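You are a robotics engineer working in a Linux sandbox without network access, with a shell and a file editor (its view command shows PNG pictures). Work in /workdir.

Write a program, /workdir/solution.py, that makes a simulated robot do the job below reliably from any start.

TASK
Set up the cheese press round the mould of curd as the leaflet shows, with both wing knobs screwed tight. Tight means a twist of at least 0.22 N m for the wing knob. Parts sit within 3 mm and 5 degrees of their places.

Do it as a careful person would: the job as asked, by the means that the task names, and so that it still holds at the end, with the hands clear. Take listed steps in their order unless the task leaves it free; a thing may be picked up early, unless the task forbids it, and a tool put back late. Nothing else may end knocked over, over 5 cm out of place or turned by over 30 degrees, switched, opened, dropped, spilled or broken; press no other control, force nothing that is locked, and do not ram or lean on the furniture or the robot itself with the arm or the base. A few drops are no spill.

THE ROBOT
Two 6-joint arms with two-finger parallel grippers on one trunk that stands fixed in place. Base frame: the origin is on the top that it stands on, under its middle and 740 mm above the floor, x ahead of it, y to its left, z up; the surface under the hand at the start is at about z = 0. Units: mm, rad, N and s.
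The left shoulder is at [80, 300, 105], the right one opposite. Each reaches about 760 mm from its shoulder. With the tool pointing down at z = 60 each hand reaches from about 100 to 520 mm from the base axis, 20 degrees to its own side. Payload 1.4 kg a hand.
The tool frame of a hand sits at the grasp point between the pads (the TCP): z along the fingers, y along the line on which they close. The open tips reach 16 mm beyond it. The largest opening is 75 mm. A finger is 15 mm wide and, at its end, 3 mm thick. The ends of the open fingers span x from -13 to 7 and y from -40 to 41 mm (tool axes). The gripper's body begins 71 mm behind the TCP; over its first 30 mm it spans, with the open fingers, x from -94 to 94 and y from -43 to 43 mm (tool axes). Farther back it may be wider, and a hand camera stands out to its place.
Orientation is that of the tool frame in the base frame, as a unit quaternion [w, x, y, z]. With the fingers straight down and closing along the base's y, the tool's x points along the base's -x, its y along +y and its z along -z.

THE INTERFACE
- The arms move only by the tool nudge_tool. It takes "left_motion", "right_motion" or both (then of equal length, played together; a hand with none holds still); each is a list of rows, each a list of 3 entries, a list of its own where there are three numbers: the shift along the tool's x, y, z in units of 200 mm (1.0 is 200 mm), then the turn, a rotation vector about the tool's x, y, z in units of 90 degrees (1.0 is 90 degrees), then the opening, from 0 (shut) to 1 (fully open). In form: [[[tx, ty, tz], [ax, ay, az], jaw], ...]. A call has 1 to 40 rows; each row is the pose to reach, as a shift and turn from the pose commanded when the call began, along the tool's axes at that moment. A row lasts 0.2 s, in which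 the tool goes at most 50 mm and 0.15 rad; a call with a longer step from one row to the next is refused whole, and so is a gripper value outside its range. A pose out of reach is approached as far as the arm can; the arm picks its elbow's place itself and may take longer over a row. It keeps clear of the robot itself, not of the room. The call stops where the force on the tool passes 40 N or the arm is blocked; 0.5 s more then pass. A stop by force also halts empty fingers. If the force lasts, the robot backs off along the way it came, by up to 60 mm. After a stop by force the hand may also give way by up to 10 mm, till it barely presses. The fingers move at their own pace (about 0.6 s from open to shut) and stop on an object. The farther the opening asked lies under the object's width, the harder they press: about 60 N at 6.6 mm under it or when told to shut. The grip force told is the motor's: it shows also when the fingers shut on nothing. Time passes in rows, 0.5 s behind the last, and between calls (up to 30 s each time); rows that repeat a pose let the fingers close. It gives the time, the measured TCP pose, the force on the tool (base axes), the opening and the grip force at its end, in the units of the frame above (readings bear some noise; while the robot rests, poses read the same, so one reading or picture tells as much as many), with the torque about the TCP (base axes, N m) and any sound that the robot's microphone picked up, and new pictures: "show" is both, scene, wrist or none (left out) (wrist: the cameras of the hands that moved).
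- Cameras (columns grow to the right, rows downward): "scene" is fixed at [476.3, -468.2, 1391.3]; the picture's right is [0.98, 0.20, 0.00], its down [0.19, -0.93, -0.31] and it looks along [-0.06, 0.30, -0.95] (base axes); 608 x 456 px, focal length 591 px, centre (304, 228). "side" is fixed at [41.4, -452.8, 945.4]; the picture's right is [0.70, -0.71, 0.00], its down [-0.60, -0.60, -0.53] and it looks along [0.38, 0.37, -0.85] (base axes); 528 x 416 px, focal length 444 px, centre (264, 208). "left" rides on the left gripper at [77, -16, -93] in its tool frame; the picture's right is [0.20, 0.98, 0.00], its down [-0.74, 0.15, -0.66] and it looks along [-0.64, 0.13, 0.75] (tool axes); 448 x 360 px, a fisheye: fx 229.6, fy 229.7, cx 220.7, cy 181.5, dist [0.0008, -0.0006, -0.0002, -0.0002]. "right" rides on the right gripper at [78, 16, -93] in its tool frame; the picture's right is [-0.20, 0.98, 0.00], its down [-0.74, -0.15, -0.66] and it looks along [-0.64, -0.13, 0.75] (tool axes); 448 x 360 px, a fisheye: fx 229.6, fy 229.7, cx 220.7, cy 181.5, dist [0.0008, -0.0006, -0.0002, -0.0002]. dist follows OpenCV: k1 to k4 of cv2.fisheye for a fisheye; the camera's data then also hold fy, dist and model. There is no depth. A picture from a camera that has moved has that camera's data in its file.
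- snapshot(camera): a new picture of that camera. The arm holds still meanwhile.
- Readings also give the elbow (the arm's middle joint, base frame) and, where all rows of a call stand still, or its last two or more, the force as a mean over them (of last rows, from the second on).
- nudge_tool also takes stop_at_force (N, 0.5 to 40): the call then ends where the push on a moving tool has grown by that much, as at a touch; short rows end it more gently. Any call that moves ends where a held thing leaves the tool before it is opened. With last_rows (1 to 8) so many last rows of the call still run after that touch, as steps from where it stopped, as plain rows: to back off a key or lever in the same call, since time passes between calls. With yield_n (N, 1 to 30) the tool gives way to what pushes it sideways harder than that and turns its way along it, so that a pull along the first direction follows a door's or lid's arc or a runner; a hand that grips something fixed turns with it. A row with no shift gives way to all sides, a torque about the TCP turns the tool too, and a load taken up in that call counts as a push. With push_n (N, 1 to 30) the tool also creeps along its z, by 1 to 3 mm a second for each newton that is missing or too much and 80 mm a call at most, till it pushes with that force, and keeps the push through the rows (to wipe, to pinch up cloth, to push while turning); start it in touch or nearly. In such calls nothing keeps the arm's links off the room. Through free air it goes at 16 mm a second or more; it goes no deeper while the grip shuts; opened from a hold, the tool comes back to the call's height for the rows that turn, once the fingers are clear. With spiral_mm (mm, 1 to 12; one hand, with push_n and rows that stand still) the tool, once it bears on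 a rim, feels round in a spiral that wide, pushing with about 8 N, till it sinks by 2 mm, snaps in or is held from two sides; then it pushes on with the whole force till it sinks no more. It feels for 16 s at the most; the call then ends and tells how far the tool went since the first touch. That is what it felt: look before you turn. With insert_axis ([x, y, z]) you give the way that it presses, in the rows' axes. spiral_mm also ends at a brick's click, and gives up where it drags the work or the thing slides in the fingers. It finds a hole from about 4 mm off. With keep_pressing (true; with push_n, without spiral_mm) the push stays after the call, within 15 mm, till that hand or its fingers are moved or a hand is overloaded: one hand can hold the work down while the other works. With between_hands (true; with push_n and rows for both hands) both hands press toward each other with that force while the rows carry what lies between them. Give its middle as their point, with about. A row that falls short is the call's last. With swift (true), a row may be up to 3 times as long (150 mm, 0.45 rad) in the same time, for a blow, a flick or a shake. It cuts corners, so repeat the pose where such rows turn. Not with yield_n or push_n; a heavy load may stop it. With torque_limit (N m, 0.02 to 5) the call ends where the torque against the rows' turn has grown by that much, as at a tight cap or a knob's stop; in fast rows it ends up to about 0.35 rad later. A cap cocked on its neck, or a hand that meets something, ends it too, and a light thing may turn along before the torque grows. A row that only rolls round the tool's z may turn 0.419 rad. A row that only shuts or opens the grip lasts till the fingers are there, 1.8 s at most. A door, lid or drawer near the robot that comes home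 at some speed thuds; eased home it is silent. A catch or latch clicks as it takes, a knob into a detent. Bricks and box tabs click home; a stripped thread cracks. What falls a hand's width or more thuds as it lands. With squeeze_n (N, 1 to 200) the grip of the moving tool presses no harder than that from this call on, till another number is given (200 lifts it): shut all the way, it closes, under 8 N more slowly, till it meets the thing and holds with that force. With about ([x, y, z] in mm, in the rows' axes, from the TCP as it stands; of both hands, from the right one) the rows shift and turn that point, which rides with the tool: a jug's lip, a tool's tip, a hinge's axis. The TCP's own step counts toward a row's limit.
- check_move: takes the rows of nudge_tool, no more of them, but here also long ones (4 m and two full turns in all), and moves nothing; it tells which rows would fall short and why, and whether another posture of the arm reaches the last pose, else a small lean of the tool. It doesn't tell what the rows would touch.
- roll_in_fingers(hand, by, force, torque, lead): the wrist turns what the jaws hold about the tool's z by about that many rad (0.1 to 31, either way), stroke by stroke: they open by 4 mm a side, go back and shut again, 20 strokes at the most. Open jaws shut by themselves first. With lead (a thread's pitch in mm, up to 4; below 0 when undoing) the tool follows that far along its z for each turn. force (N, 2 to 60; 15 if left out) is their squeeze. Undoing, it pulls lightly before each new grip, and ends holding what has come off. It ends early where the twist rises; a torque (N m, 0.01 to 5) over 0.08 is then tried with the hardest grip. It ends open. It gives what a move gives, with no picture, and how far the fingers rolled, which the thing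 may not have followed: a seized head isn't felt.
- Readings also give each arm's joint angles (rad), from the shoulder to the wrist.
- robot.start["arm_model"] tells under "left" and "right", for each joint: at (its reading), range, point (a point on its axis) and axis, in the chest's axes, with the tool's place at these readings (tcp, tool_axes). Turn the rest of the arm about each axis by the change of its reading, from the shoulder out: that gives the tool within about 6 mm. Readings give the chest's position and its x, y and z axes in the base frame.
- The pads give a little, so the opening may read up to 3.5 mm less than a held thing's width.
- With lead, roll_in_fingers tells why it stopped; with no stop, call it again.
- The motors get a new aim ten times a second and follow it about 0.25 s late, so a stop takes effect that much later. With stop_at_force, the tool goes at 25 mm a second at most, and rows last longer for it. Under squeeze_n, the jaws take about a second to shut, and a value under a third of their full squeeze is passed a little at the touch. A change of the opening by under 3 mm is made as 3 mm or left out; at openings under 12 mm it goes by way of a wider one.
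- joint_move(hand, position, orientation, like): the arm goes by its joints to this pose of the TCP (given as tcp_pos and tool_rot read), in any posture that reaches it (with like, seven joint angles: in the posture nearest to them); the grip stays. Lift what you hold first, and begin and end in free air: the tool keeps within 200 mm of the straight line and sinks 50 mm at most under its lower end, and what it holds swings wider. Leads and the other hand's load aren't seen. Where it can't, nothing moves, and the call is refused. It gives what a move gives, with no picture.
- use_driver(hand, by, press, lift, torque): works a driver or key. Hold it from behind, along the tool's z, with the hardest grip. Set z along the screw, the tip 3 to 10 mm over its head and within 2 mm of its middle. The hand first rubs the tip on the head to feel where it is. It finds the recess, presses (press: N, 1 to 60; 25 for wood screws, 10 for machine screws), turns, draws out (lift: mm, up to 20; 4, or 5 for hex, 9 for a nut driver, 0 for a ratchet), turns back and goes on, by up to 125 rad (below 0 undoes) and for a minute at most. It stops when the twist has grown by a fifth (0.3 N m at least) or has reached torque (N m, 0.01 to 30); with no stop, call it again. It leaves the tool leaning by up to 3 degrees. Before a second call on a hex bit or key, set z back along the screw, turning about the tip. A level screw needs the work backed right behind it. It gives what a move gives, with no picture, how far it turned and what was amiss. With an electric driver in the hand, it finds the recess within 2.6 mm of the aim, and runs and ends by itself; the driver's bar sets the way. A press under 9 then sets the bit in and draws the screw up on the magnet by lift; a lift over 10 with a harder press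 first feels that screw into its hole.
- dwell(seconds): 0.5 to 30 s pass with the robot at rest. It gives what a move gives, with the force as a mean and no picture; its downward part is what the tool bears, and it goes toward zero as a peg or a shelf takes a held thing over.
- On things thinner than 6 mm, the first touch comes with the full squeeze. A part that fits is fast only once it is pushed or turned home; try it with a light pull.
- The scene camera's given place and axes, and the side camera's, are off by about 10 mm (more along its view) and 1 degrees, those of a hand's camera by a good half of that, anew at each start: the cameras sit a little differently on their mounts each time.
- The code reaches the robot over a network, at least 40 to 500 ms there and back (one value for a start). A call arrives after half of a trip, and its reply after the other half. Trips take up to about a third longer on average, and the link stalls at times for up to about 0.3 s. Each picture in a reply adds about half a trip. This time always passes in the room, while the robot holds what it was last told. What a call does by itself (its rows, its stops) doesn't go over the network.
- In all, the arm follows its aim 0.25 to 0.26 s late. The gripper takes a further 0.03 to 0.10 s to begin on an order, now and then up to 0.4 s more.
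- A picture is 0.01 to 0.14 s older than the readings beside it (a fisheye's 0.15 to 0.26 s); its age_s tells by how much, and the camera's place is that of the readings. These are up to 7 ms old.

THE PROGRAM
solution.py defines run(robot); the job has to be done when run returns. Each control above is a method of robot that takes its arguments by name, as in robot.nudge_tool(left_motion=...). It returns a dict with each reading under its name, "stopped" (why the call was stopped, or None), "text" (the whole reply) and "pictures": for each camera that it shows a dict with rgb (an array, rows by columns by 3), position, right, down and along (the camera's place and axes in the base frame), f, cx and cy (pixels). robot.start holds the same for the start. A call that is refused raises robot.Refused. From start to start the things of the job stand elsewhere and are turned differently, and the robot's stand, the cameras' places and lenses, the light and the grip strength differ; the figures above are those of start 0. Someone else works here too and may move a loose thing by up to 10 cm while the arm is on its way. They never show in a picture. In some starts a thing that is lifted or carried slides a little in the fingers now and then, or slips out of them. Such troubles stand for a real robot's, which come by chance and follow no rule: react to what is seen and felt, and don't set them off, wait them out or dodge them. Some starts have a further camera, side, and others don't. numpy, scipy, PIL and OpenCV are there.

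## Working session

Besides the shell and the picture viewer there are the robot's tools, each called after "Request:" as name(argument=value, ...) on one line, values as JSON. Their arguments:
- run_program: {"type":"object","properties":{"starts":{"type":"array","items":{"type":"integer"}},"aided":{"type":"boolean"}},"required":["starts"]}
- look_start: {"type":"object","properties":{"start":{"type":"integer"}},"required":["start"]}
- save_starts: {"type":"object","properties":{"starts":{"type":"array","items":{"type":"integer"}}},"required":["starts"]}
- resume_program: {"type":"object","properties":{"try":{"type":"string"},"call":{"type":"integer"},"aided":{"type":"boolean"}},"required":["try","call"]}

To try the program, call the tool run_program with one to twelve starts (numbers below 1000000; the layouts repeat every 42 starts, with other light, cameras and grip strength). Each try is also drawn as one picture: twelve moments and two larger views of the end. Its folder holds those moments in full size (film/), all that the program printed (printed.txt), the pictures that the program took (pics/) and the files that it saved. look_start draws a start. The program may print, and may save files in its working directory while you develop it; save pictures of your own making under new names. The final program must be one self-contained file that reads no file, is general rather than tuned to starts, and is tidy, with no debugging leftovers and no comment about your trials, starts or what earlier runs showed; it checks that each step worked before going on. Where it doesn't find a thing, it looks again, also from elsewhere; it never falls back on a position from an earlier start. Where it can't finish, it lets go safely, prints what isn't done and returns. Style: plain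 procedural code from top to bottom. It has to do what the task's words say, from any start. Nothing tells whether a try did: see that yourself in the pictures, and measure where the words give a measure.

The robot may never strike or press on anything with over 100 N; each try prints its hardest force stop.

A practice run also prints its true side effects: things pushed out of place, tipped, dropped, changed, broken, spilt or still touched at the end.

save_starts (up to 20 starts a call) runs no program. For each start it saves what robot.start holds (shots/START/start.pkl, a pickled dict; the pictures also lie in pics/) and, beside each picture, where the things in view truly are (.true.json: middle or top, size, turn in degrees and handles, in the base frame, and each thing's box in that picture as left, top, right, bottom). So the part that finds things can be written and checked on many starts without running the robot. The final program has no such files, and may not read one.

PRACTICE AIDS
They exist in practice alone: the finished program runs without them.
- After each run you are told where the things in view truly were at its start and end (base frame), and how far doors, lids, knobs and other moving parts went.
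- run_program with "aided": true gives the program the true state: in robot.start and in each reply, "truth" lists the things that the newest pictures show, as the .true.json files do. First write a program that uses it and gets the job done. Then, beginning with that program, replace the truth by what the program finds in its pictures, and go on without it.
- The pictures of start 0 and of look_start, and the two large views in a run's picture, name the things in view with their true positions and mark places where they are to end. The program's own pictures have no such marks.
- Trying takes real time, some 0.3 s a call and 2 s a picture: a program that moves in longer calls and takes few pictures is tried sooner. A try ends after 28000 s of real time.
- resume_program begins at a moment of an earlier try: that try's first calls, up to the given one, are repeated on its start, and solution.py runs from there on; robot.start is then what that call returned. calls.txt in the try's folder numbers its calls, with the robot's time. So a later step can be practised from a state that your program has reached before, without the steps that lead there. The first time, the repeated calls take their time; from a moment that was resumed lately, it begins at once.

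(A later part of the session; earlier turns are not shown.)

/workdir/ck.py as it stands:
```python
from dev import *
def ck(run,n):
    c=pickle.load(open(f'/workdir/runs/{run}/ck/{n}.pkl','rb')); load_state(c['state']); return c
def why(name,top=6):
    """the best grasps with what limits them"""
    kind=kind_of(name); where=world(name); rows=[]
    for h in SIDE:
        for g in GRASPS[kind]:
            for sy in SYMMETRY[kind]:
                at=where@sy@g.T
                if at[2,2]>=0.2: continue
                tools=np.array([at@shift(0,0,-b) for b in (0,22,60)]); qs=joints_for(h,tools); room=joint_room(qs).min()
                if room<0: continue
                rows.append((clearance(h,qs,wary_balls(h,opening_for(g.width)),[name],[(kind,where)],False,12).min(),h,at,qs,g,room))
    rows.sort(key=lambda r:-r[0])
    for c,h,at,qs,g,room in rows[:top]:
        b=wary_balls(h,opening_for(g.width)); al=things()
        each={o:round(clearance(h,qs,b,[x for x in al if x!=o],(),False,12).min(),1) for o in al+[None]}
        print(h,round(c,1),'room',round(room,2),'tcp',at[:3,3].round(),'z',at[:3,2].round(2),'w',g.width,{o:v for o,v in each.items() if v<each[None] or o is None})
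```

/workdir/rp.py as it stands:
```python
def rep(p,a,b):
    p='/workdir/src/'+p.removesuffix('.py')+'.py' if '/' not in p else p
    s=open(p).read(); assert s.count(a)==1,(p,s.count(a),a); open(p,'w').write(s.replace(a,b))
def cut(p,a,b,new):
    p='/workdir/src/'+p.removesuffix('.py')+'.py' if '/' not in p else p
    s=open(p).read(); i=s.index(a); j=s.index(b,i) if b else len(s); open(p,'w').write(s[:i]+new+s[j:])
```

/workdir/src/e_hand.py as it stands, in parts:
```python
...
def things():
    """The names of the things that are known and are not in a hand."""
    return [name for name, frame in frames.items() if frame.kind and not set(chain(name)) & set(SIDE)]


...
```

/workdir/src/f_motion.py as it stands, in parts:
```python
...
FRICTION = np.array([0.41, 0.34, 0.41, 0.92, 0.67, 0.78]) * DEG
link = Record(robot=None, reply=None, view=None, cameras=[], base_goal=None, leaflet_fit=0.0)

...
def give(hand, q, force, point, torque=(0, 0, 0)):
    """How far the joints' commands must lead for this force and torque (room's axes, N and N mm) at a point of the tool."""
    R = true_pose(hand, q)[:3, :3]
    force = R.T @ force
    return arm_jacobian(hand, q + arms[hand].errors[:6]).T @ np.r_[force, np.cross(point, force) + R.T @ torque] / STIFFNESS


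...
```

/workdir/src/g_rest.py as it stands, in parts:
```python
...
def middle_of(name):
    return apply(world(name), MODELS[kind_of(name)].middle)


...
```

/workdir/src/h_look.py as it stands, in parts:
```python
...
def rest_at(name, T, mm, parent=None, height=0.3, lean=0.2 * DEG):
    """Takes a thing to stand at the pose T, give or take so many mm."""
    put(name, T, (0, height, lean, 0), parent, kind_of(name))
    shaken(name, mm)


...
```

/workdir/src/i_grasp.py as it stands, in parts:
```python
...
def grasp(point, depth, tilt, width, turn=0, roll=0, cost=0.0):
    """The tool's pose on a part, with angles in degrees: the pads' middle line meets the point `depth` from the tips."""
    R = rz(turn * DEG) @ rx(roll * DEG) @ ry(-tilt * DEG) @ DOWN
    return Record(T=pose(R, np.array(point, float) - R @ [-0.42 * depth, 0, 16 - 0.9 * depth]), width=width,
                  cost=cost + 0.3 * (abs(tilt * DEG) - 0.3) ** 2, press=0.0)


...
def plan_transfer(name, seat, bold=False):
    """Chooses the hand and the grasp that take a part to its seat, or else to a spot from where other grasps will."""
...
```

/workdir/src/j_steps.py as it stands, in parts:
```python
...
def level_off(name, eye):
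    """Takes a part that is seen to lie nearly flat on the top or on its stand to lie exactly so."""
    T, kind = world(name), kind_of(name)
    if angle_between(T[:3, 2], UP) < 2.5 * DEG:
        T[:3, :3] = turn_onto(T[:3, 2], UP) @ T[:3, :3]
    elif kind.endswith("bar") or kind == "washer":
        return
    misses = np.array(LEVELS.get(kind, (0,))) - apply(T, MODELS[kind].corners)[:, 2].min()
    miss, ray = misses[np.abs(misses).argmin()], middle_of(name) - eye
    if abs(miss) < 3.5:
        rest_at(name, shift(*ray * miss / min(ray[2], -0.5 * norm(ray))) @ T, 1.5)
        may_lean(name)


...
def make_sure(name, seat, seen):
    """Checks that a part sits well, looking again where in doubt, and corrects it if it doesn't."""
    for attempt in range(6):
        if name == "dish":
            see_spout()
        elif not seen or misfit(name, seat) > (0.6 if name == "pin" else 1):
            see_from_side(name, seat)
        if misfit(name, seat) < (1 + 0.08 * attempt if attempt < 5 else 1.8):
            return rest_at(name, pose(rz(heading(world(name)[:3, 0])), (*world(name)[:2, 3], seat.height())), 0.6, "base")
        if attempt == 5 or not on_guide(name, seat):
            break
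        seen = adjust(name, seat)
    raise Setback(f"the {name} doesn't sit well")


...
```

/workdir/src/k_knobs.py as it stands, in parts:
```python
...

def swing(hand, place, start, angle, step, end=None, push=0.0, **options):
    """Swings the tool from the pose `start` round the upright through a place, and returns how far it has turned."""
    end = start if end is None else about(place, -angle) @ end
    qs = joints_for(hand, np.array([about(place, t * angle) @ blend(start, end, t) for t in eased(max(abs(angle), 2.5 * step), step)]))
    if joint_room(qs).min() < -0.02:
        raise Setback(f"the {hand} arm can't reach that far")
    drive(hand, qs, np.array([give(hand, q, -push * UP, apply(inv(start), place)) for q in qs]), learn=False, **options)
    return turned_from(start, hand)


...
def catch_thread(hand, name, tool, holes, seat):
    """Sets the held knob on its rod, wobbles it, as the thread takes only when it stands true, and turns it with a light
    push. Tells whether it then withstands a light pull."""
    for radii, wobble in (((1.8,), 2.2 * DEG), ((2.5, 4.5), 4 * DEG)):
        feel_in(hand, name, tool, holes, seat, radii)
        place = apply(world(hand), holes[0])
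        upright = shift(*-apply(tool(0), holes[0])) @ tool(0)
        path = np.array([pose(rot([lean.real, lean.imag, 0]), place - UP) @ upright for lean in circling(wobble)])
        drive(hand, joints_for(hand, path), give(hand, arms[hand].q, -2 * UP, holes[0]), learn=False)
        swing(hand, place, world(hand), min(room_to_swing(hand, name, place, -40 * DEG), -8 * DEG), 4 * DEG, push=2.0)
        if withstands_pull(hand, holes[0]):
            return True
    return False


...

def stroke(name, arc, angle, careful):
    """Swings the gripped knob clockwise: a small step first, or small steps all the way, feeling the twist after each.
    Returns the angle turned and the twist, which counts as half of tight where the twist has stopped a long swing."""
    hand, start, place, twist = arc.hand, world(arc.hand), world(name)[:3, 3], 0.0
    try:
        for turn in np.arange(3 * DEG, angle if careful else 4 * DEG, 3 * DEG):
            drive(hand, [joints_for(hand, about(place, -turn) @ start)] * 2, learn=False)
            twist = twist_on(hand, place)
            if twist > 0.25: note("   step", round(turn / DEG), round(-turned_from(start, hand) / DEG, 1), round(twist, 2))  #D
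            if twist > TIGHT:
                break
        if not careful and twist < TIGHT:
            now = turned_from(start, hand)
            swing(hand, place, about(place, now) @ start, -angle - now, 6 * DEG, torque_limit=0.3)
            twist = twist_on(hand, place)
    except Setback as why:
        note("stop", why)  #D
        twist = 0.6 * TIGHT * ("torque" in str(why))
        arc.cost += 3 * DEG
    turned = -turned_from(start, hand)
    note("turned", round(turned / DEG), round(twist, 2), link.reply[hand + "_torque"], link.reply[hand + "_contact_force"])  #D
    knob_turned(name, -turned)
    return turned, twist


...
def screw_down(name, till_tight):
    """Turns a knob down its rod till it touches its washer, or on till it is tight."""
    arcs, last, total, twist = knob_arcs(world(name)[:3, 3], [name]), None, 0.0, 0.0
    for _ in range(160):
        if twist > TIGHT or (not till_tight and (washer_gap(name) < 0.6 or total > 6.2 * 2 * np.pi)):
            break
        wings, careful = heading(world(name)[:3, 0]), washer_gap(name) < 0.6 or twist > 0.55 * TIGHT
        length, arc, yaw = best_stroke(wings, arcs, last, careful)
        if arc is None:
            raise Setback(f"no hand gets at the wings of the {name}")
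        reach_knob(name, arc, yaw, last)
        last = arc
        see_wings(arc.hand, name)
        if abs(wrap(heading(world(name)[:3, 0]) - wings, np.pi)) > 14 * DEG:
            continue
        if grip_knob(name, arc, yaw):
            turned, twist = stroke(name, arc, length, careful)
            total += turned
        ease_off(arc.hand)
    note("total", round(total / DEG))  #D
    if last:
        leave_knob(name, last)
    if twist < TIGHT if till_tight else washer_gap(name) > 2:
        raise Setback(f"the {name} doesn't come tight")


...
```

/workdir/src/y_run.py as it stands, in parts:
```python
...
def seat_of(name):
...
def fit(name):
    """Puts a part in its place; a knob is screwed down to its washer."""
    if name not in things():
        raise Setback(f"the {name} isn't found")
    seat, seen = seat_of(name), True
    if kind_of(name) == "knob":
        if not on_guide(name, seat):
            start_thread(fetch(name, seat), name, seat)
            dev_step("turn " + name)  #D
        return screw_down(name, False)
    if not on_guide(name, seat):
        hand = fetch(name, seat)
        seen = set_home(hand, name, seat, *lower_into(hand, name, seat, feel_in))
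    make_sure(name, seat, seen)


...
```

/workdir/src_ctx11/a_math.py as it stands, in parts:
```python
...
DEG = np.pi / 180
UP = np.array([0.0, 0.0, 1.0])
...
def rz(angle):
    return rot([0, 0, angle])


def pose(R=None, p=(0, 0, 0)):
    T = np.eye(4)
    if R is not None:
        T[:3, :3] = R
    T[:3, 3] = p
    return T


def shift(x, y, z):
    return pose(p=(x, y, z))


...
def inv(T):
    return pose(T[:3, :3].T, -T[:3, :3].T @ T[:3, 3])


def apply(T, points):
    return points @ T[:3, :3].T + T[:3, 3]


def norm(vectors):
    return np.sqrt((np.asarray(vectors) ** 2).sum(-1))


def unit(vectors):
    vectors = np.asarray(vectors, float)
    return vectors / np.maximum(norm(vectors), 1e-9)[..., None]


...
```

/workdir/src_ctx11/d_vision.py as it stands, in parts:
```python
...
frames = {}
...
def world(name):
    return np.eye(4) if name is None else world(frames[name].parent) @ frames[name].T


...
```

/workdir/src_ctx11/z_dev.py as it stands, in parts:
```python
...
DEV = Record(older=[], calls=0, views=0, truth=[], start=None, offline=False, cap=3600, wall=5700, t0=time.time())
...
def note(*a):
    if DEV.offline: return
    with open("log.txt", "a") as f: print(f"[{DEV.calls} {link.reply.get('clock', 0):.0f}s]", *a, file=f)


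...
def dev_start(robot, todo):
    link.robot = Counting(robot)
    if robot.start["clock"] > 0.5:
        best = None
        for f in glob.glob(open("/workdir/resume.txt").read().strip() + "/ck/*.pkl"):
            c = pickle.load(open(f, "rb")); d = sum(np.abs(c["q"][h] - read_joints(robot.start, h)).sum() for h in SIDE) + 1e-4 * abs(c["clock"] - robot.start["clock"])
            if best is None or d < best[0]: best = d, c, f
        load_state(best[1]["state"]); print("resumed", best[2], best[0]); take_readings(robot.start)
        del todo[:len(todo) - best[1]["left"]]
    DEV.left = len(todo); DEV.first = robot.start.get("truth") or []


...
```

```bash
cd /workdir && ./py - <<'E'
from rp import *
rep('k_knobs','def swing(hand, place, start, angle, step, end=None, push=0.0, **options):','def swing(hand, place, start, angle, step, end=None, force=(0, 0, 0), **options):')
rep('k_knobs','give(hand, q, -push * UP, apply(inv(start), place))','give(hand, q, force, apply(inv(start), place))')
rep('k_knobs','4 * DEG, push=2.0)','4 * DEG, force=-2 * UP)')
rep('k_knobs','6 * DEG, torque_limit=0.3)','6 * DEG, force=homeward(name), torque_limit=0.3)')
rep('k_knobs','''def stroke(name, arc, angle, careful):''','''def homeward(name):
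    """A light force toward where a knob's rod stood at first, which keeps the base from creeping off stroke by stroke."""
    off = (apply(link.base_home, frames[name].T[:3, 3]) - world(name)[:3, 3]) * [1, 1, 0]
    return unit(off) * np.clip(0.5 * (norm(off) - 3), 0, 4)


def stroke(name, arc, angle, careful):''')
rep('k_knobs','''    arcs, last, total, twist = knob_arcs''','''    if link.base_home is None:
        link.base_home = world("base")
    arcs, last, total, twist = knob_arcs''')
rep('k_knobs','note("turned", round(turned / DEG), round(twist, 2),','note("turned", round(turned / DEG), round(twist, 2), "home", homeward(name)[:2].round(1),')
rep('f_motion','base_goal=None,','base_goal=None, base_home=None,')
rep('y_run','''        return screw_down(name, False)
''','''        if DEV.half: return  #D
        return screw_down(name, False)
''')
rep('z_dev','''    DEV.left = len(todo); DEV.first''','''    DEV.half = os.path.exists("/workdir/half.txt")
    if DEV.half: todo[:] = [s if s[0] is not tighten else (lambda name: None, s[1]) for s in todo]; DEV.cap, DEV.wall = 2400, 2700
    DEV.left = len(todo); DEV.first''')
E
grep -n '#D' src/*.py | grep -v '^src/z_dev' | grep -v ':\s*note(.*)  #D$' | cut -c1-210; cat build.py
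```

```text
src/d_vision.py:227:            edges.spill = SPILL + (weights * spill) @ offset / (weights @ spill ** 2 + SPILL_DOUBT ** -2), (weights @ spill ** 2) ** -0.5  #D
src/f_motion.py:63:        was = arm.q, arm.command  #D
src/f_motion.py:68:        dev_move(hand, was, part)  #D
src/g_rest.py:183:    view.last = (own[within].mean(), own[around].mean(), wood.all(1).mean(), clear[inside].mean())  #D
src/g_rest.py:244:    view.offers = offers  #D
src/h_look.py:15:    view.picture = picture  #D
src/h_look.py:136:    trace_view(view, found, wanted)  #D
src/h_look.py:344:    view.spout = (scores[best], askance, weights @ angles / weights.sum() / DEG, colour[best]); note("spout", np.array(view.spout))  #D
src/j_steps.py:188:            dev_rel(name)  #D
src/k_knobs.py:315:    dev_truth("base")  #D
src/y_run.py:75:    dev_survey()  #D
src/y_run.py:97:            dev_step("turn " + name)  #D
src/y_run.py:98:        if DEV.half: return  #D
src/y_run.py:128:            dev_setback(why)  #D
src/y_run.py:148:    dev_start(robot, todo)  #D
src/y_run.py:150:        dev_truth(todo[0][1])  #D
src/y_run.py:152:        dev_step(todo and f"{todo[0][0].__name__} {todo[0][1]}", todo)  #D
#!/usr/bin/env python3
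import sys,glob,re
mode=sys.argv[1] if len(sys.argv)>1 else 'dev'
text=''
for f in sorted(glob.glob('/workdir/src/[a-z]_*.py')):
    if mode=='final' and f.endswith('_dev.py'): continue
    text+=open(f).read()
if mode=='final': text=''.join(l for l in text.splitlines(True) if not l.rstrip().endswith('#D'))
else: text='import os\nos.environ["OMP_NUM_THREADS"]=os.environ["OPENBLAS_NUM_THREADS"]="1"\n'+text
compile(text,'solution.py','exec')
open('/workdir/solution.py','w').write(text); print(mode,text.count('\n'),'lines')
```

```bash
cd /workdir && cat > t43.py <<'E'
from ck import *
ck('049_start9',388); link.reply={}
for xy in ((300,300),(250,-100),(480,-150)):
    rest_at('washer 2',shift(*xy,world('base')[2,3]),2)
    t=time.time(); p=plan_transfer('washer 2',seat_of('washer 2')); print(p.hand,round(p.cost,1),round(p.pick_cost,1),p.grasp.press,p.grasp.T[:3,3],p.spot is not None,round(time.time()-t,1))
    rest_at('washer 2',shift(*xy,0),2)
    t=time.time(); p=plan_transfer('washer 2',seat_of('washer 2')); print(p.hand,round(p.cost,1),round(p.pick_cost,1),p.grasp.press,p.grasp.T[:3,3],p.spot is not None,round(time.time()-t,1))
ck('049_start28',376)
for xy,a in (((250,-100),0),((250,-100),90),((200,150),45)):
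    rest_at('metal_bar',pose(rz(a*DEG),(*xy,0)),2)
    t=time.time(); p=plan_transfer('metal_bar',seat_of('metal_bar')); print(p.hand,round(p.cost,1),round(p.pick_cost,1),p.grasp.press,p.grasp.T[:3,3],p.spot is not None,round(time.time()-t,1))
print({n:round(world(n)[2,3],1) for n in things()})
E
./py t43.py; ./py t28.py 9,17,30
```

```text
left 9.5 6.5 3.0 [-7.85  0.   16.58] False 0.7
left 4.9 1.7 3.0 [-7.85  0.   16.58] False 0.3
left 9.0 6.0 3.0 [-7.85  0.   16.58] False 0.7
left 4.4 1.4 3.0 [-7.85  0.   16.58] False 0.3
right 8.7 6.0 3.0 [-7.85  0.   16.58] False 0.7
right 4.0 1.4 3.0 [-7.85  0.   16.58] False 0.3
left 4.6 1.6 3.0 [-18.96   0.    17.33] False 0.5
left 4.3 1.4 3.0 [-6.96  0.   17.33] False 0.2
left 9.5 1.5 3.0 [ 6.67  0.   18.21] True 3.0
{'base': np.float64(-1.6), 'leaflet': np.float64(-0.4), 'board': np.float64(-1.1), 'dish': np.float64(28.9), 'mould': np.float64(33.0), 'follower': np.float64(77.8), 'block': np.float64(114.3), 'wooden_bar': np.float64(140.0), 'spring 1': np.float64(158.5), 'spring 2': np.float64(158.2), 'metal_bar': np.float64(0.0), 'washer 1': np.float64(19.9), 'washer 2': np.float64(20.1), 'knob 1': np.float64(9.5), 'knob 2': np.float64(10.2), 'pin': np.float64(8.4), 'rest': np.float64(0.4)}
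9 13s med 11 bad {'dish': (29, 2), 'knob 2': (1111, 1)} once ['leaflet', 'spring 2', 'pin', 'rest'] none []
17 13s med 11 bad {'dish': (87, 3), 'rest': (72, 0)} once ['leaflet', 'mould', 'washer 1', 'washer 2'] none ['board']
30 12s med 7 bad {'dish': (65, 2)} once ['leaflet', 'rest'] none ['block']
```

```bash
cd /workdir && ./py - <<'E'
from rp import *
rep('j_steps','    if abs(miss) < 3.5:','    if abs(miss) < 3.5 or misses.min() > 0:')
rep('j_steps','''    for attempt in range(6):
        plan = plan_transfer(name, seat)''','''    for attempt in range(6):
        if not frames[name].parent:
            level_off(name, middle_of(name) + UP)
        plan = plan_transfer(name, seat)''')
E
touch half.txt; ./build.py dev
```

```text
dev 2994 lines
```

Request:
run_program(starts=[2,5,9,28,34,22,30,33,35,38,40,16], aided=true)

```text
start 2: the program ran to its end; ended at 998 s after 636 calls; force stops 0; side effects: none; picture: runs/050_start2/film.png
truly, at the start (base frame, mm): cheese press base middle [528.0, -15.0, 112.0], turned 11.0 degrees; whey dish middle [239.0, 218.0, 11.0], turned -21.0 degrees; curd mould middle [146.0, -417.0, 36.0], turned -36.0 degrees; follower disc middle [367.0, -292.0, 23.0], turned -177.0 degrees; pusher block middle [301.0, -450.0, 13.0], turned -124.0 degrees; wooden pressing bar middle [228.0, -83.0, 24.0], turned -86.0 degrees; gauge pin middle [458.0, 167.0, 53.0], turned -89.0 degrees; press spring middle [524.0, 159.0, 19.0], turned 156.0 degrees; press spring middle [440.0, 216.0, 29.0], turned -176.0 degrees; metal cross bar middle [294.0, -78.0, 19.0], turned -86.0 degrees; nylon washer middle [400.0, 316.0, 23.0], turned -89.0 degrees; nylon washer middle [401.0, 266.0, 23.0], turned -89.0 degrees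; wing knob middle [421.0, -431.0, 10.0], turned 112.0 degrees; wing knob middle [157.0, -234.0, 10.0], turned 35.0 degrees; peg board middle [429.0, 241.0, 18.0], turned -89.0 degrees; leaflet middle [644.0, -411.0, 133.0], turned -89.0 degrees
truly, at the end (base frame, mm): cheese press base middle [495.0, 5.0, 112.0], turned 34.0 degrees; whey dish middle [489.0, 12.0, 41.0], turned -146.0 degrees; curd mould middle [493.0, 4.0, 70.0], turned 88.0 degrees; follower disc middle [494.0, 5.0, 101.0], turned -144.0 degrees; pusher block middle [494.0, 5.0, 128.0], turned -119.0 degrees; wooden pressing bar middle [495.0, 5.0, 150.0], turned -145.0 degrees; gauge pin middle [495.0, 6.0, 203.0], turned -116.0 degrees; press spring middle [417.0, -49.0, 179.0], turned -168.0 degrees; press spring middle [574.0, 58.0, 179.0], turned -154.0 degrees; metal cross bar middle [494.0, 5.0, 203.0], turned -146.0 degrees; nylon washer middle [574.0, 58.0, 210.0], turned -158.0 degrees; nylon washer middle [416.0, -48.0, 210.0], turned -175.0 degrees; wing knob middle [417.0, -49.0, 232.0], turned 71.0 degrees; wing knob middle [574.0, 58.0, 232.0], turned 39.0 degrees
fit spring 1: stopped in row 4 (left hand): the held thing left the tool; the commanded pose is now the measured one
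The press is set up.

start 5: the program ran to its end; ended at 1062 s after 669 calls; force stops 0; side effects: none; picture: runs/050_start5/film.png
truly, at the start (base frame, mm): cheese press base middle [394.0, 92.0, 112.0], turned -87.0 degrees; whey dish middle [225.0, 300.0, 11.0], turned -94.0 degrees; curd mould middle [291.0, -304.0, 36.0], turned -18.0 degrees; follower disc middle [306.0, -148.0, 23.0], turned -172.0 degrees; pusher block middle [426.0, -206.0, 13.0], turned -47.0 degrees; wooden pressing bar middle [139.0, 2.0, 16.0], turned 90.0 degrees; gauge pin middle [486.0, 291.0, 53.0], turned -87.0 degrees; press spring middle [326.0, 485.0, 19.0], turned 36.0 degrees; press spring middle [200.0, 437.0, 19.0], turned -175.0 degrees; metal cross bar middle [245.0, 69.0, 19.0], turned -92.0 degrees; nylon washer middle [424.0, 438.0, 23.0], turned -87.0 degrees; nylon washer middle [426.0, 388.0, 23.0], turned -87.0 degrees; wing knob middle [133.0, -150.0, 10.0], turned 17.0 degrees; wing knob middle [40.0, -149.0, 10.0], turned 95.0 degrees; peg board middle [455.0, 364.0, 18.0], turned -87.0 degrees; leaflet middle [606.0, -221.0, 133.0], turned -90.0 degrees
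truly, at the end (base frame, mm): cheese press base middle [394.0, 92.0, 112.0], turned -87.0 degrees; whey dish middle [386.0, 92.0, 41.0], turned -87.0 degrees; curd mould middle [393.0, 92.0, 70.0], turned 89.0 degrees; follower disc middle [394.0, 93.0, 101.0], turned -139.0 degrees; pusher block middle [395.0, 93.0, 128.0], turned 0.0 degrees; wooden pressing bar middle [394.0, 92.0, 150.0], turned -87.0 degrees; gauge pin middle [396.0, 91.0, 203.0], turned -115.0 degrees; press spring middle [390.0, 187.0, 179.0], turned -50.0 degrees; press spring middle [399.0, -3.0, 179.0], turned 35.0 degrees; metal cross bar middle [395.0, 92.0, 203.0], turned -87.0 degrees; nylon washer middle [391.0, 187.0, 210.0], turned -145.0 degrees; nylon washer middle [399.0, -3.0, 210.0], turned -173.0 degrees; wing knob middle [390.0, 186.0, 232.0], turned 105.0 degrees; wing knob middle [399.0, -3.0, 232.0], turned 116.0 degrees; peg board middle [456.0, 363.0, 18.0], turned -88.0 degrees
fit wooden_bar: the wooden_bar can't be put in as it is held
fit knob 1: the knob 1 isn't where it was
fit knob 2: the knob 2 has moved
The press is set up.

start 9: the program ran to its end; ended at 2406 s after 964 calls; force stops 0; side effects: none; picture: runs/050_start9/film.png
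truly, at the start (base frame, mm): cheese press base middle [434.0, 61.0, 112.0], turned -87.0 degrees; whey dish middle [227.0, 369.0, 11.0], turned 35.0 degrees; curd mould middle [291.0, -174.0, 36.0], turned -86.0 degrees; follower disc middle [405.0, -199.0, 23.0], turned 171.0 degrees; pusher block middle [317.0, -381.0, 13.0], turned -154.0 degrees; wooden pressing bar middle [166.0, -9.0, 10.0], turned -97.0 degrees; gauge pin middle [496.0, 235.0, 53.0], turned -87.0 degrees; press spring middle [195.0, 245.0, 19.0], turned -72.0 degrees; press spring middle [522.0, 473.0, 19.0], turned -15.0 degrees; metal cross bar middle [311.0, 63.0, 19.0], turned -86.0 degrees; nylon washer middle [432.0, 382.0, 23.0], turned -87.0 degrees; nylon washer middle [435.0, 332.0, 23.0], turned -87.0 degrees; wing knob middle [121.0, -217.0, 9.0], turned -129.0 degrees; wing knob middle [304.0, -286.0, 10.0], turned -71.0 degrees; peg board middle [464.0, 308.0, 18.0], turned -87.0 degrees; leaflet middle [639.0, -251.0, 133.0], turned -90.0 degrees
truly, at the end (base frame, mm): cheese press base middle [433.0, 61.0, 112.0], turned -86.0 degrees; whey dish middle [424.0, 61.0, 41.0], turned -87.0 degrees; curd mould middle [431.0, 61.0, 70.0], turned -52.0 degrees; follower disc middle [433.0, 61.0, 101.0], turned 175.0 degrees; pusher block middle [432.0, 61.0, 128.0], turned -164.0 degrees; wooden pressing bar middle [433.0, 60.0, 150.0], turned -86.0 degrees; gauge pin middle [496.0, 235.0, 53.0], turned -87.0 degrees; press spring middle [426.0, 155.0, 179.0], turned 5.0 degrees; press spring middle [439.0, -33.0, 179.0], turned -57.0 degrees; metal cross bar middle [432.0, 60.0, 203.0], turned -86.0 degrees; nylon washer middle [440.0, -34.0, 210.0], turned -100.0 degrees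; nylon washer middle [426.0, 155.0, 210.0], turned -113.0 degrees; wing knob middle [102.0, -183.0, 9.0], turned -70.0 degrees; wing knob middle [426.0, 156.0, 232.0], turned 106.0 degrees; bar rest middle [279.0, 61.0, 7.0], turned -86.0 degrees; peg board middle [464.0, 308.0, 18.0], turned -87.0 degrees
fit metal_bar: the metal_bar has moved
fit knob 2: the knob 2 isn't found
fit knob 2: the knob 2 isn't seen in its seat
fit knob 2: the knob 2 isn't seen in its seat
fit knob 2: the knob 2 isn't seen in its seat
fit knob 2: the knob 2 isn't seen in its seat
fit knob 2: the knob 2 isn't seen in its seat
fit knob 2: the knob 2 isn't seen in its seat
fit knob 2: the knob 2 isn't seen in its seat
fit knob 2: the knob 2 isn't seen in its seat

start 28: the program ran to its end; ended at 1099 s after 587 calls; force stops 0; side effects: none; picture: runs/050_start28/film.png
truly, at the start (base frame, mm): cheese press base middle [483.0, 197.0, 112.0], turned 2.0 degrees; whey dish middle [271.0, 333.0, 11.0], turned -91.0 degrees; curd mould middle [336.0, -65.0, 36.0], turned -52.0 degrees; follower disc middle [479.0, -79.0, 23.0], turned -169.0 degrees; pusher block middle [484.0, -184.0, 13.0], turned -165.0 degrees; wooden pressing bar middle [194.0, 137.0, 17.0], turned -104.0 degrees; gauge pin middle [514.0, 351.0, 53.0], turned -76.0 degrees; press spring middle [322.0, 473.0, 19.0], turned -151.0 degrees; press spring middle [454.0, 394.0, 29.0], turned 23.0 degrees; metal cross bar middle [313.0, 142.0, 19.0], turned -88.0 degrees; nylon washer middle [422.0, 483.0, 23.0], turned -76.0 degrees; nylon washer middle [435.0, 434.0, 23.0], turned -76.0 degrees; wing knob middle [281.0, -299.0, 10.0], turned 125.0 degrees; wing knob middle [104.0, -146.0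, 10.0], turned 27.0 degrees; peg board middle [468.0, 417.0, 18.0], turned -76.0 degrees; bar rest middle [280.0, 141.0, 7.0], turned -88.0 degrees
truly, at the end (base frame, mm): cheese press base middle [478.0, 193.0, 112.0], turned 22.0 degrees; whey dish middle [474.0, 201.0, 41.0], turned -160.0 degrees; curd mould middle [477.0, 193.0, 70.0], turned -4.0 degrees; follower disc middle [478.0, 194.0, 101.0], turned -162.0 degrees; pusher block middle [478.0, 195.0, 128.0], turned -130.0 degrees; wooden pressing bar middle [478.0, 193.0, 150.0], turned 22.0 degrees; gauge pin middle [478.0, 192.0, 203.0], turned -98.0 degrees; press spring middle [390.0, 159.0, 179.0], turned -140.0 degrees; press spring middle [566.0, 228.0, 179.0], turned 10.0 degrees; metal cross bar middle [477.0, 192.0, 203.0], turned 22.0 degrees; nylon washer middle [389.0, 159.0, 210.0], turned -134.0 degrees; nylon washer middle [566.0, 227.0, 210.0], turned -144.0 degrees; wing knob middle [389.0, 158.0, 232.0], turned 106.0 degrees; wing knob middle [566.0, 228.0, 232.0], turned 44.0 degrees; peg board middle [469.0, 416.0, 18.0], turned -75.0 degrees
fit dish: the dish isn't where it was
fit spring 2: stopped in row 6 (left hand): the held thing left the tool; the commanded pose is now the measured one
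The press is set up.

start 34: the program ran to its end; ended at 1061 s after 663 calls; force stops 0; side effects: none; picture: runs/050_start34/film.png
truly, at the start (base frame, mm): cheese press base middle [595.0, 92.0, 112.0], turned -8.0 degrees; whey dish middle [254.0, 283.0, 11.0], turned 94.0 degrees; curd mould middle [181.0, -181.0, 36.0], turned -128.0 degrees; follower disc middle [445.0, -157.0, 23.0], turned 29.0 degrees; pusher block middle [354.0, -333.0, 13.0], turned -180.0 degrees; wooden pressing bar middle [208.0, 46.0, 24.0], turned -83.0 degrees; gauge pin middle [484.0, 234.0, 53.0], turned -87.0 degrees; press spring middle [606.0, 244.0, 19.0], turned -168.0 degrees; press spring middle [272.0, 407.0, 19.0], turned 107.0 degrees; metal cross bar middle [274.0, 54.0, 19.0], turned -83.0 degrees; nylon washer middle [420.0, 381.0, 23.0], turned -87.0 degrees; nylon washer middle [423.0, 331.0, 23.0], turned -87.0 degrees; wing knob middle [452.0, -42.0, 10.0], turned 169.0 degrees; wing knob middle [219.0, -291.0, 10.0], turned 11.0 degrees; peg board middle [452.0, 308.0, 18.0], turned -87.0 degrees; leaflet middle [637.0, -281.0, 133.0], turned -92.0 degrees
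truly, at the end (base frame, mm): cheese press base middle [572.0, 119.0, 112.0], turned 14.0 degrees; whey dish middle [573.0, 112.0, 41.0], turned 15.0 degrees; curd mould middle [570.0, 121.0, 70.0], turned -81.0 degrees; follower disc middle [571.0, 120.0, 101.0], turned 60.0 degrees; pusher block middle [571.0, 119.0, 128.0], turned -163.0 degrees; wooden pressing bar middle [572.0, 119.0, 150.0], turned 14.0 degrees; gauge pin middle [572.0, 118.0, 203.0], turned -131.0 degrees; press spring middle [663.0, 141.0, 179.0], turned -153.0 degrees; press spring middle [479.0, 96.0, 179.0], turned 106.0 degrees; metal cross bar middle [571.0, 119.0, 203.0], turned 14.0 degrees; nylon washer middle [480.0, 96.0, 210.0], turned -86.0 degrees; nylon washer middle [664.0, 142.0, 210.0], turned -49.0 degrees; wing knob middle [479.0, 96.0, 232.0], turned 102.0 degrees; wing knob middle [664.0, 142.0, 232.0], turned 48.0 degrees; peg board middle [452.0, 307.0, 18.0], turned -87.0 degrees
The press is set up.

start 22: the program ran to its end; ended at 297 s after 137 calls; force stops 0; side effects: none; picture: runs/050_start22/film.png
truly, at the start (base frame, mm): cheese press base middle [431.0, -64.0, 112.0], turned -86.0 degrees; whey dish middle [176.0, 174.0, 11.0], turned 88.0 degrees; curd mould middle [239.0, -443.0, 36.0], turned 73.0 degrees; follower disc middle [349.0, -276.0, 23.0], turned -80.0 degrees; pusher block middle [404.0, -431.0, 13.0], turned -15.0 degrees; wooden pressing bar middle [175.0, -109.0, 16.0], turned 133.0 degrees; gauge pin middle [513.0, 135.0, 53.0], turned -127.0 degrees; press spring middle [367.0, 129.0, 19.0], turned 157.0 degrees; press spring middle [549.0, -90.0, 19.0], turned -133.0 degrees; metal cross bar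 middle [260.0, -25.0, 19.0], turned -65.0 degrees; nylon washer middle [559.0, 288.0, 23.0], turned -127.0 degrees; nylon washer middle [529.0, 248.0, 23.0], turned -127.0 degrees; wing knob middle [506.0, -247.0, 10.0], turned 179.0 degrees; wing knob middle [236.0, -324.0, 10.0], turned 48.0 degrees; peg board middle [536.0, 211.0, 18.0], turned -127.0 degrees; leaflet middle [661.0, -366.0, 133.0], turned -93.0 degrees
truly, at the end (base frame, mm): cheese press base middle [431.0, -64.0, 112.0], turned -86.0 degrees; whey dish middle [423.0, -66.0, 41.0], turned -82.0 degrees; curd mould middle [239.0, -443.0, 36.0], turned 73.0 degrees; follower disc middle [349.0, -276.0, 23.0], turned -80.0 degrees; pusher block middle [404.0, -431.0, 13.0], turned -15.0 degrees; wooden pressing bar middle [175.0, -109.0, 16.0], turned 133.0 degrees; gauge pin middle [513.0, 135.0, 53.0], turned -127.0 degrees; press spring middle [367.0, 129.0, 19.0], turned 157.0 degrees; press spring middle [549.0, -90.0, 19.0], turned -133.0 degrees; metal cross bar middle [260.0, -25.0, 19.0], turned -65.0 degrees; nylon washer middle [559.0, 288.0, 23.0], turned -127.0 degrees; nylon washer middle [529.0, 248.0, 23.0], turned -127.0 degrees; wing knob middle [506.0, -247.0, 10.0], turned 179.0 degrees; wing knob middle [236.0, -324.0, 10.0], turned 48.0 degrees
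fit dish: the dish's spout isn't seen
fit dish: the dish's spout isn't seen
fit dish: the dish's spout isn't seen
fit dish: the dish's spout isn't seen
fit dish: the dish's spout isn't seen
fit dish: the dish's spout isn't seen
fit dish: the dish's spout isn't seen
fit dish: the dish's spout isn't seen
fit dish: the dish's spout isn't seen
fit dish: the dish's spout isn't seen
Not done: fit dish, fit mould, fit follower, fit block, fit wooden_bar, fit spring 1, fit spring 2, fit metal_bar, fit washer 1, fit washer 2, fit knob 1, fit knob 2, <lambda> knob 2, <lambda> knob 1, fit pin

start 30: the program ran to its end; ended at 1022 s after 574 calls; force stops 0; side effects: none; picture: runs/050_start30/film.png
truly, at the start (base frame, mm): cheese press base middle [514.0, -6.0, 112.0], turned 169.0 degrees; whey dish middle [237.0, 287.0, 11.0], turned 134.0 degrees; curd mould middle [189.0, -225.0, 36.0], turned -163.0 degrees; follower disc middle [360.0, -253.0, 23.0], turned -126.0 degrees; pusher block middle [222.0, -352.0, 13.0], turned -17.0 degrees; wooden pressing bar middle [265.0, -23.0, 24.0], turned -94.0 degrees; gauge pin middle [435.0, 175.0, 53.0], turned -111.0 degrees; press spring middle [635.0, 256.0, 19.0], turned 129.0 degrees; press spring middle [142.0, 107.0, 19.0], turned 92.0 degrees; metal cross bar middle [327.0, -57.0, 19.0], turned -90.0 degrees; nylon washer middle [438.0, 335.0, 23.0], turned -111.0 degrees; nylon washer middle [420.0, 289.0, 23.0], turned -111.0 degrees; wing knob middle [516.0, -227.0, 10.0], turned -76.0 degrees; wing knob middle [337.0, -381.0, 10.0], turned -42.0 degrees; peg board middle [437.0, 255.0, 18.0], turned -111.0 degrees; leaflet middle [664.0, -378.0, 133.0], turned -86.0 degrees
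truly, at the end (base frame, mm): cheese press base middle [503.0, 16.0, 112.0], turned 154.0 degrees; whey dish middle [505.0, 23.0, 41.0], turned 156.0 degrees; curd mould middle [501.0, 16.0, 70.0], turned -142.0 degrees; follower disc middle [502.0, 16.0, 101.0], turned -149.0 degrees; pusher block middle [503.0, 16.0, 128.0], turned 94.0 degrees; wooden pressing bar middle [503.0, 16.0, 150.0], turned -26.0 degrees; gauge pin middle [504.0, 16.0, 203.0], turned -106.0 degrees; press spring middle [589.0, -25.0, 179.0], turned 87.0 degrees; press spring middle [418.0, 57.0, 179.0], turned 34.0 degrees; metal cross bar middle [504.0, 15.0, 203.0], turned -26.0 degrees; nylon washer middle [418.0, 56.0, 210.0], turned -107.0 degrees; nylon washer middle [589.0, -25.0, 210.0], turned -77.0 degrees; wing knob middle [589.0, -25.0, 232.0], turned 8.0 degrees; wing knob middle [418.0, 57.0, 232.0], turned 100.0 degrees; peg board middle [437.0, 256.0, 18.0], turned -112.0 degrees
The press is set up.

start 33: the program ran to its end; ended at 2055 s after 576 calls; force stops 0; side effects: none; picture: runs/050_start33/film.png
truly, at the start (base frame, mm): cheese press base middle [513.0, -229.0, 112.0], turned 180.0 degrees; whey dish middle [211.0, 11.0, 11.0], turned -72.0 degrees; curd mould middle [272.0, -636.0, 36.0], turned -82.0 degrees; follower disc middle [418.0, -485.0, 23.0], turned 65.0 degrees; pusher block middle [78.0, -477.0, 13.0], turned 25.0 degrees; wooden pressing bar middle [215.0, -244.0, 24.0], turned -72.0 degrees; gauge pin middle [478.0, -65.0, 53.0], turned -90.0 degrees; press spring middle [648.0, 41.0, 19.0], turned 31.0 degrees; press spring middle [317.0, 120.0, 19.0], turned 53.0 degrees; metal cross bar middle [278.0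, -223.0, 19.0], turned -72.0 degrees; nylon washer middle [422.0, 85.0, 23.0], turned -90.0 degrees; nylon washer middle [422.0, 35.0, 23.0], turned -90.0 degrees; wing knob middle [247.0, -419.0, 10.0], turned 149.0 degrees; wing knob middle [245.0, -495.0, 10.0], turned -137.0 degrees; bar rest middle [247.0, -233.0, 7.0], turned -72.0 degrees; peg board middle [450.0, 10.0, 18.0], turned -90.0 degrees
truly, at the end (base frame, mm): cheese press base middle [513.0, -229.0, 112.0], turned 180.0 degrees; whey dish middle [211.0, 11.0, 11.0], turned -72.0 degrees; curd mould middle [272.0, -636.0, 36.0], turned -82.0 degrees; follower disc middle [418.0, -485.0, 23.0], turned 65.0 degrees; pusher block middle [78.0, -477.0, 13.0], turned 25.0 degrees; wooden pressing bar middle [215.0, -244.0, 24.0], turned -72.0 degrees; gauge pin middle [478.0, -65.0, 53.0], turned -90.0 degrees; press spring middle [648.0, 41.0, 19.0], turned 31.0 degrees; press spring middle [317.0, 120.0, 19.0], turned 53.0 degrees; metal cross bar middle [278.0, -223.0, 19.0], turned -72.0 degrees; nylon washer middle [422.0, 85.0, 23.0], turned -90.0 degrees; nylon washer middle [422.0, 35.0, 23.0], turned -90.0 degrees; wing knob middle [247.0, -419.0, 10.0], turned 149.0 degrees; wing knob middle [245.0, -495.0, 10.0], turned -137.0 degrees; bar rest middle [247.0, -233.0, 7.0], turned -72.0 degrees
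survey parts: 'apple cordial bottle'
survey parts: 'apple cordial bottle'
survey parts: 'apple cordial bottle'
survey parts: 'apple cordial bottle'
survey parts: 'apple cordial bottle'
survey parts: 'apple cordial bottle'
survey parts: 'apple cordial bottle'
survey parts: 'apple cordial bottle'
survey parts: 'apple cordial bottle'
survey parts: 'apple cordial bottle'
Not done: survey parts, set_base base, fit dish, fit mould, fit follower, fit block, fit wooden_bar, fit spring 1, fit spring 2, fit metal_bar, fit washer 1, fit washer 2, fit knob 1, fit knob 2, <lambda> knob 2, <lambda> knob 1, fit pin

start 35: the program ran to its end; ended at 1127 s after 682 calls; force stops 0; side effects: none; picture: runs/050_start35/film.png
truly, at the start (base frame, mm): cheese press base middle [534.0, 186.0, 112.0], turned 166.0 degrees; whey dish middle [245.0, 361.0, 11.0], turned -105.0 degrees; curd mould middle [303.0, -44.0, 36.0], turned -84.0 degrees; follower disc middle [430.0, -3.0, 23.0], turned -1.0 degrees; pusher block middle [202.0, -80.0, 13.0], turned 3.0 degrees; wooden pressing bar middle [169.0, 140.0, 17.0], turned 80.0 degrees; gauge pin middle [483.0, 371.0, 53.0], turned -105.0 degrees; press spring middle [279.0, 470.0, 19.0], turned -145.0 degrees; press spring middle [335.0, 502.0, 19.0], turned -161.0 degrees; metal cross bar middle [274.0, 147.0, 19.0], turned -101.0 degrees; nylon washer middle [467.0, 530.0, 23.0], turned -105.0 degrees; nylon washer middle [454.0, 482.0, 23.0], turned -105.0 degrees; wing knob middle [301.0, -178.0, 10.0], turned -110.0 degrees; wing knob middle [171.0, -195.0, 10.0], turned -141.0 degrees; leaflet middle [641.0, -187.0, 133.0], turned -90.0 degrees; peg board middle [475.0, 451.0, 18.0], turned -105.0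 degrees
truly, at the end (base frame, mm): cheese press base middle [504.0, 195.0, 112.0], turned 150.0 degrees; whey dish middle [499.0, 189.0, 41.0], turned -29.0 degrees; curd mould middle [503.0, 195.0, 70.0], turned -37.0 degrees; follower disc middle [503.0, 195.0, 101.0], turned 59.0 degrees; pusher block middle [504.0, 195.0, 128.0], turned 47.0 degrees; wooden pressing bar middle [503.0, 195.0, 150.0], turned 150.0 degrees; gauge pin middle [504.0, 195.0, 203.0], turned -105.0 degrees; press spring middle [421.0, 244.0, 179.0], turned -146.0 degrees; press spring middle [585.0, 148.0, 179.0], turned 153.0 degrees; metal cross bar middle [503.0, 195.0, 203.0], turned -30.0 degrees; nylon washer middle [421.0, 243.0, 210.0], turned -166.0 degrees; nylon washer middle [586.0, 148.0, 210.0], turned -106.0 degrees; wing knob middle [586.0, 148.0, 232.0], turned 65.0 degrees; wing knob middle [422.0, 243.0, 232.0], turned 32.0 degrees; peg board middle [473.0, 448.0, 18.0], turned -105.0 degrees; bar rest middle [241.0, 154.0, 7.0], turned -101.0 degrees
fit wooden_bar: the wooden_bar isn't where it was
The press is set up.

start 38: the program ran to its end; ended at 905 s after 551 calls; force stops 0; side effects: none; picture: runs/050_start38/film.png
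truly, at the start (base frame, mm): cheese press base middle [546.0, 77.0, 112.0], turned -14.0 degrees; whey dish middle [232.0, 298.0, 11.0], turned -132.0 degrees; curd mould middle [356.0, -147.0, 36.0], turned -55.0 degrees; follower disc middle [273.0, -378.0, 23.0], turned 173.0 degrees; pusher block middle [57.0, -120.0, 13.0], turned 15.0 degrees; wooden pressing bar middle [211.0, 82.0, 24.0], turned -117.0 degrees; gauge pin middle [478.0, 235.0, 53.0], turned -90.0 degrees; press spring middle [580.0, 314.0, 19.0], turned -76.0 degrees; press spring middle [360.0, 251.0, 19.0], turned 81.0 degrees; metal cross bar middle [270.0, 53.0, 19.0], turned -117.0 degrees; nylon washer middle [422.0, 385.0, 23.0], turned -90.0 degrees; nylon washer middle [422.0, 335.0, 23.0], turned -90.0 degrees; wing knob middle [254.0, -290.0, 10.0], turned -90.0 degrees; wing knob middle [486.0, -84.0, 10.0], turned 167.0 degrees; peg board middle [450.0, 310.0, 18.0], turned -90.0 degrees; leaflet middle [627.0, -261.0, 133.0], turned -89.0 degrees
truly, at the end (base frame, mm): cheese press base middle [518.0, 56.0, 112.0], turned 6.0 degrees; whey dish middle [517.0, 48.0, 41.0], turned 5.0 degrees; curd mould middle [518.0, 55.0, 70.0], turned -22.0 degrees; follower disc middle [518.0, 57.0, 101.0], turned 179.0 degrees; pusher block middle [518.0, 57.0, 128.0], turned 124.0 degrees; wooden pressing bar middle [518.0, 56.0, 150.0], turned 6.0 degrees; gauge pin middle [517.0, 56.0, 203.0], turned -69.0 degrees; press spring middle [424.0, 46.0, 179.0], turned -114.0 degrees; press spring middle [612.0, 67.0, 179.0], turned 118.0 degrees; metal cross bar middle [517.0, 57.0, 203.0], turned 6.0 degrees; nylon washer middle [423.0, 46.0, 210.0], turned -117.0 degrees; nylon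 washer middle [612.0, 66.0, 210.0], turned -75.0 degrees; wing knob middle [423.0, 46.0, 232.0], turned 87.0 degrees; wing knob middle [612.0, 66.0, 232.0], turned 147.0 degrees; peg board middle [450.0, 309.0, 18.0], turned -90.0 degrees
The press is set up.

start 40: the program ran to its end; ended at 106 s after 83 calls; force stops 0; side effects: none; picture: runs/050_start40/film.png
truly, at the start (base frame, mm): cheese press base middle [483.0, -104.0, 112.0], turned -179.0 degrees; whey dish middle [175.0, 124.0, 11.0], turned -29.0 degrees; curd mould middle [459.0, -475.0, 36.0], turned 86.0 degrees; follower disc middle [486.0, -312.0, 23.0], turned 110.0 degrees; pusher block middle [334.0, -603.0, 13.0], turned -53.0 degrees; wooden pressing bar middle [182.0, -236.0, 19.0], turned 72.0 degrees; gauge pin middle [433.0, 45.0, 53.0], turned -102.0 degrees; press spring middle [556.0, 23.0, 19.0], turned 147.0 degrees; press spring middle [481.0, 284.0, 19.0], turned 18.0 degrees; metal cross bar middle [282.0, -142.0, 19.0], turned -109.0 degrees; nylon washer middle [409.0, 204.0, 23.0], turned -102.0 degrees; nylon washer middle [399.0, 155.0, 23.0], turned -102.0 degrees; wing knob middle [288.0, -298.0, 10.0], turned -92.0 degrees; wing knob middle [362.0, -317.0, 10.0], turned 127.0 degrees; peg board middle [421.0, 124.0, 18.0], turned -102.0 degrees; bar rest middle [251.0, -131.0, 7.0], turned -109.0 degrees
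truly, at the end (base frame, mm): cheese press base middle [483.0, -104.0, 112.0], turned -179.0 degrees; whey dish middle [175.0, 124.0, 11.0], turned -29.0 degrees; curd mould middle [459.0, -475.0, 36.0], turned 86.0 degrees; follower disc middle [486.0, -312.0, 23.0], turned 110.0 degrees; pusher block middle [334.0, -603.0, 13.0], turned -53.0 degrees; wooden pressing bar middle [182.0, -236.0, 19.0], turned 72.0 degrees; gauge pin middle [433.0, 45.0, 53.0], turned -102.0 degrees; press spring middle [556.0, 23.0, 19.0], turned 147.0 degrees; press spring middle [481.0, 284.0, 19.0], turned 18.0 degrees; metal cross bar middle [282.0, -142.0, 19.0], turned -109.0 degrees; nylon washer middle [409.0, 204.0, 23.0], turned -102.0 degrees; nylon washer middle [399.0, 155.0, 23.0], turned -102.0 degrees; wing knob middle [288.0, -298.0, 10.0], turned -92.0 degrees; wing knob middle [362.0, -317.0, 10.0], turned 127.0 degrees; plum cordial bottle middle [260.0, 890.0, 83.0], turned 0.0 degrees
survey parts: 'plum cordial bottle'
survey parts: 'plum cordial bottle'
survey parts: 'plum cordial bottle'
survey parts: 'plum cordial bottle'
survey parts: 'plum cordial bottle'
survey parts: 'plum cordial bottle'
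survey parts: 'plum cordial bottle'
survey parts: 'plum cordial bottle'
survey parts: 'plum cordial bottle'
survey parts: 'plum cordial bottle'
Not done: survey parts, set_base base, fit dish, fit mould, fit follower, fit block, fit wooden_bar, fit spring 1, fit spring 2, fit metal_bar, fit washer 1, fit washer 2, fit knob 1, fit knob 2, <lambda> knob 2, <lambda> knob 1, fit pin

start 16: the program ran to its end; ended at 1395 s after 693 calls; force stops 0; side effects: none; picture: runs/050_start16/film.png
truly, at the start (base frame, mm): cheese press base middle [542.0, 155.0, 112.0], turned 7.0 degrees; whey dish middle [305.0, 508.0, 11.0], turned 178.0 degrees; curd mould middle [267.0, -76.0, 36.0], turned 150.0 degrees; follower disc middle [194.0, -231.0, 23.0], turned 79.0 degrees; pusher block middle [436.0, -253.0, 13.0], turned -8.0 degrees; wooden pressing bar middle [150.0, 148.0, 10.0], turned 83.0 degrees; gauge pin middle [499.0, 353.0, 53.0], turned -100.0 degrees; press spring middle [505.0, 281.0, 19.0], turned -19.0 degrees; press spring middle [561.0, 385.0, 10.0], turned -103.0 degrees; metal cross bar middle [309.0, 179.0, 19.0], turned -103.0 degrees; nylon washer middle [470.0, 510.0, 23.0], turned -100.0 degrees; nylon washer middle [461.0, 461.0, 23.0], turned -100.0 degrees; wing knob middle [154.0, -41.0, 10.0], turned 98.0 degrees; wing knob middle [473.0, -169.0, 10.0], turned -3.0 degrees; leaflet middle [643.0, -181.0, 133.0], turned -85.0 degrees; peg board middle [484.0, 431.0, 18.0], turned -100.0 degrees
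truly, at the end (base frame, mm): cheese press base middle [508.0, 153.0, 112.0], turned 28.0 degrees; whey dish middle [503.0, 159.0, 41.0], turned -150.0 degrees; curd mould middle [508.0, 152.0, 70.0], turned -123.0 degrees; follower disc middle [508.0, 153.0, 101.0], turned 137.0 degrees; pusher block middle [508.0, 153.0, 128.0], turned 16.0 degrees; wooden pressing bar middle [508.0, 153.0, 150.0], turned -151.0 degrees; gauge pin middle [508.0, 153.0, 203.0], turned -161.0 degrees; press spring middle [591.0, 198.0, 179.0], turned -36.0 degrees; press spring middle [424.0, 109.0, 179.0], turned 110.0 degrees; metal cross bar middle [508.0, 153.0, 203.0], turned 28.0 degrees; nylon washer middle [592.0, 198.0, 210.0], turned -165.0 degrees; nylon washer middle [424.0, 108.0, 210.0], turned -162.0 degrees; wing knob middle [592.0, 198.0, 232.0], turned 32.0 degrees; wing knob middle [424.0, 108.0, 232.0], turned 96.0 degrees; bar rest middle [277.0, 186.0, 7.0], turned -103.0 degrees; peg board middle [485.0, 431.0, 18.0], turned -100.0 degrees
fit mould: stopped in row 6 (left hand): the held thing left the tool; the commanded pose is now the measured one
fit block: the block isn't where it was
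The press is set up.
```

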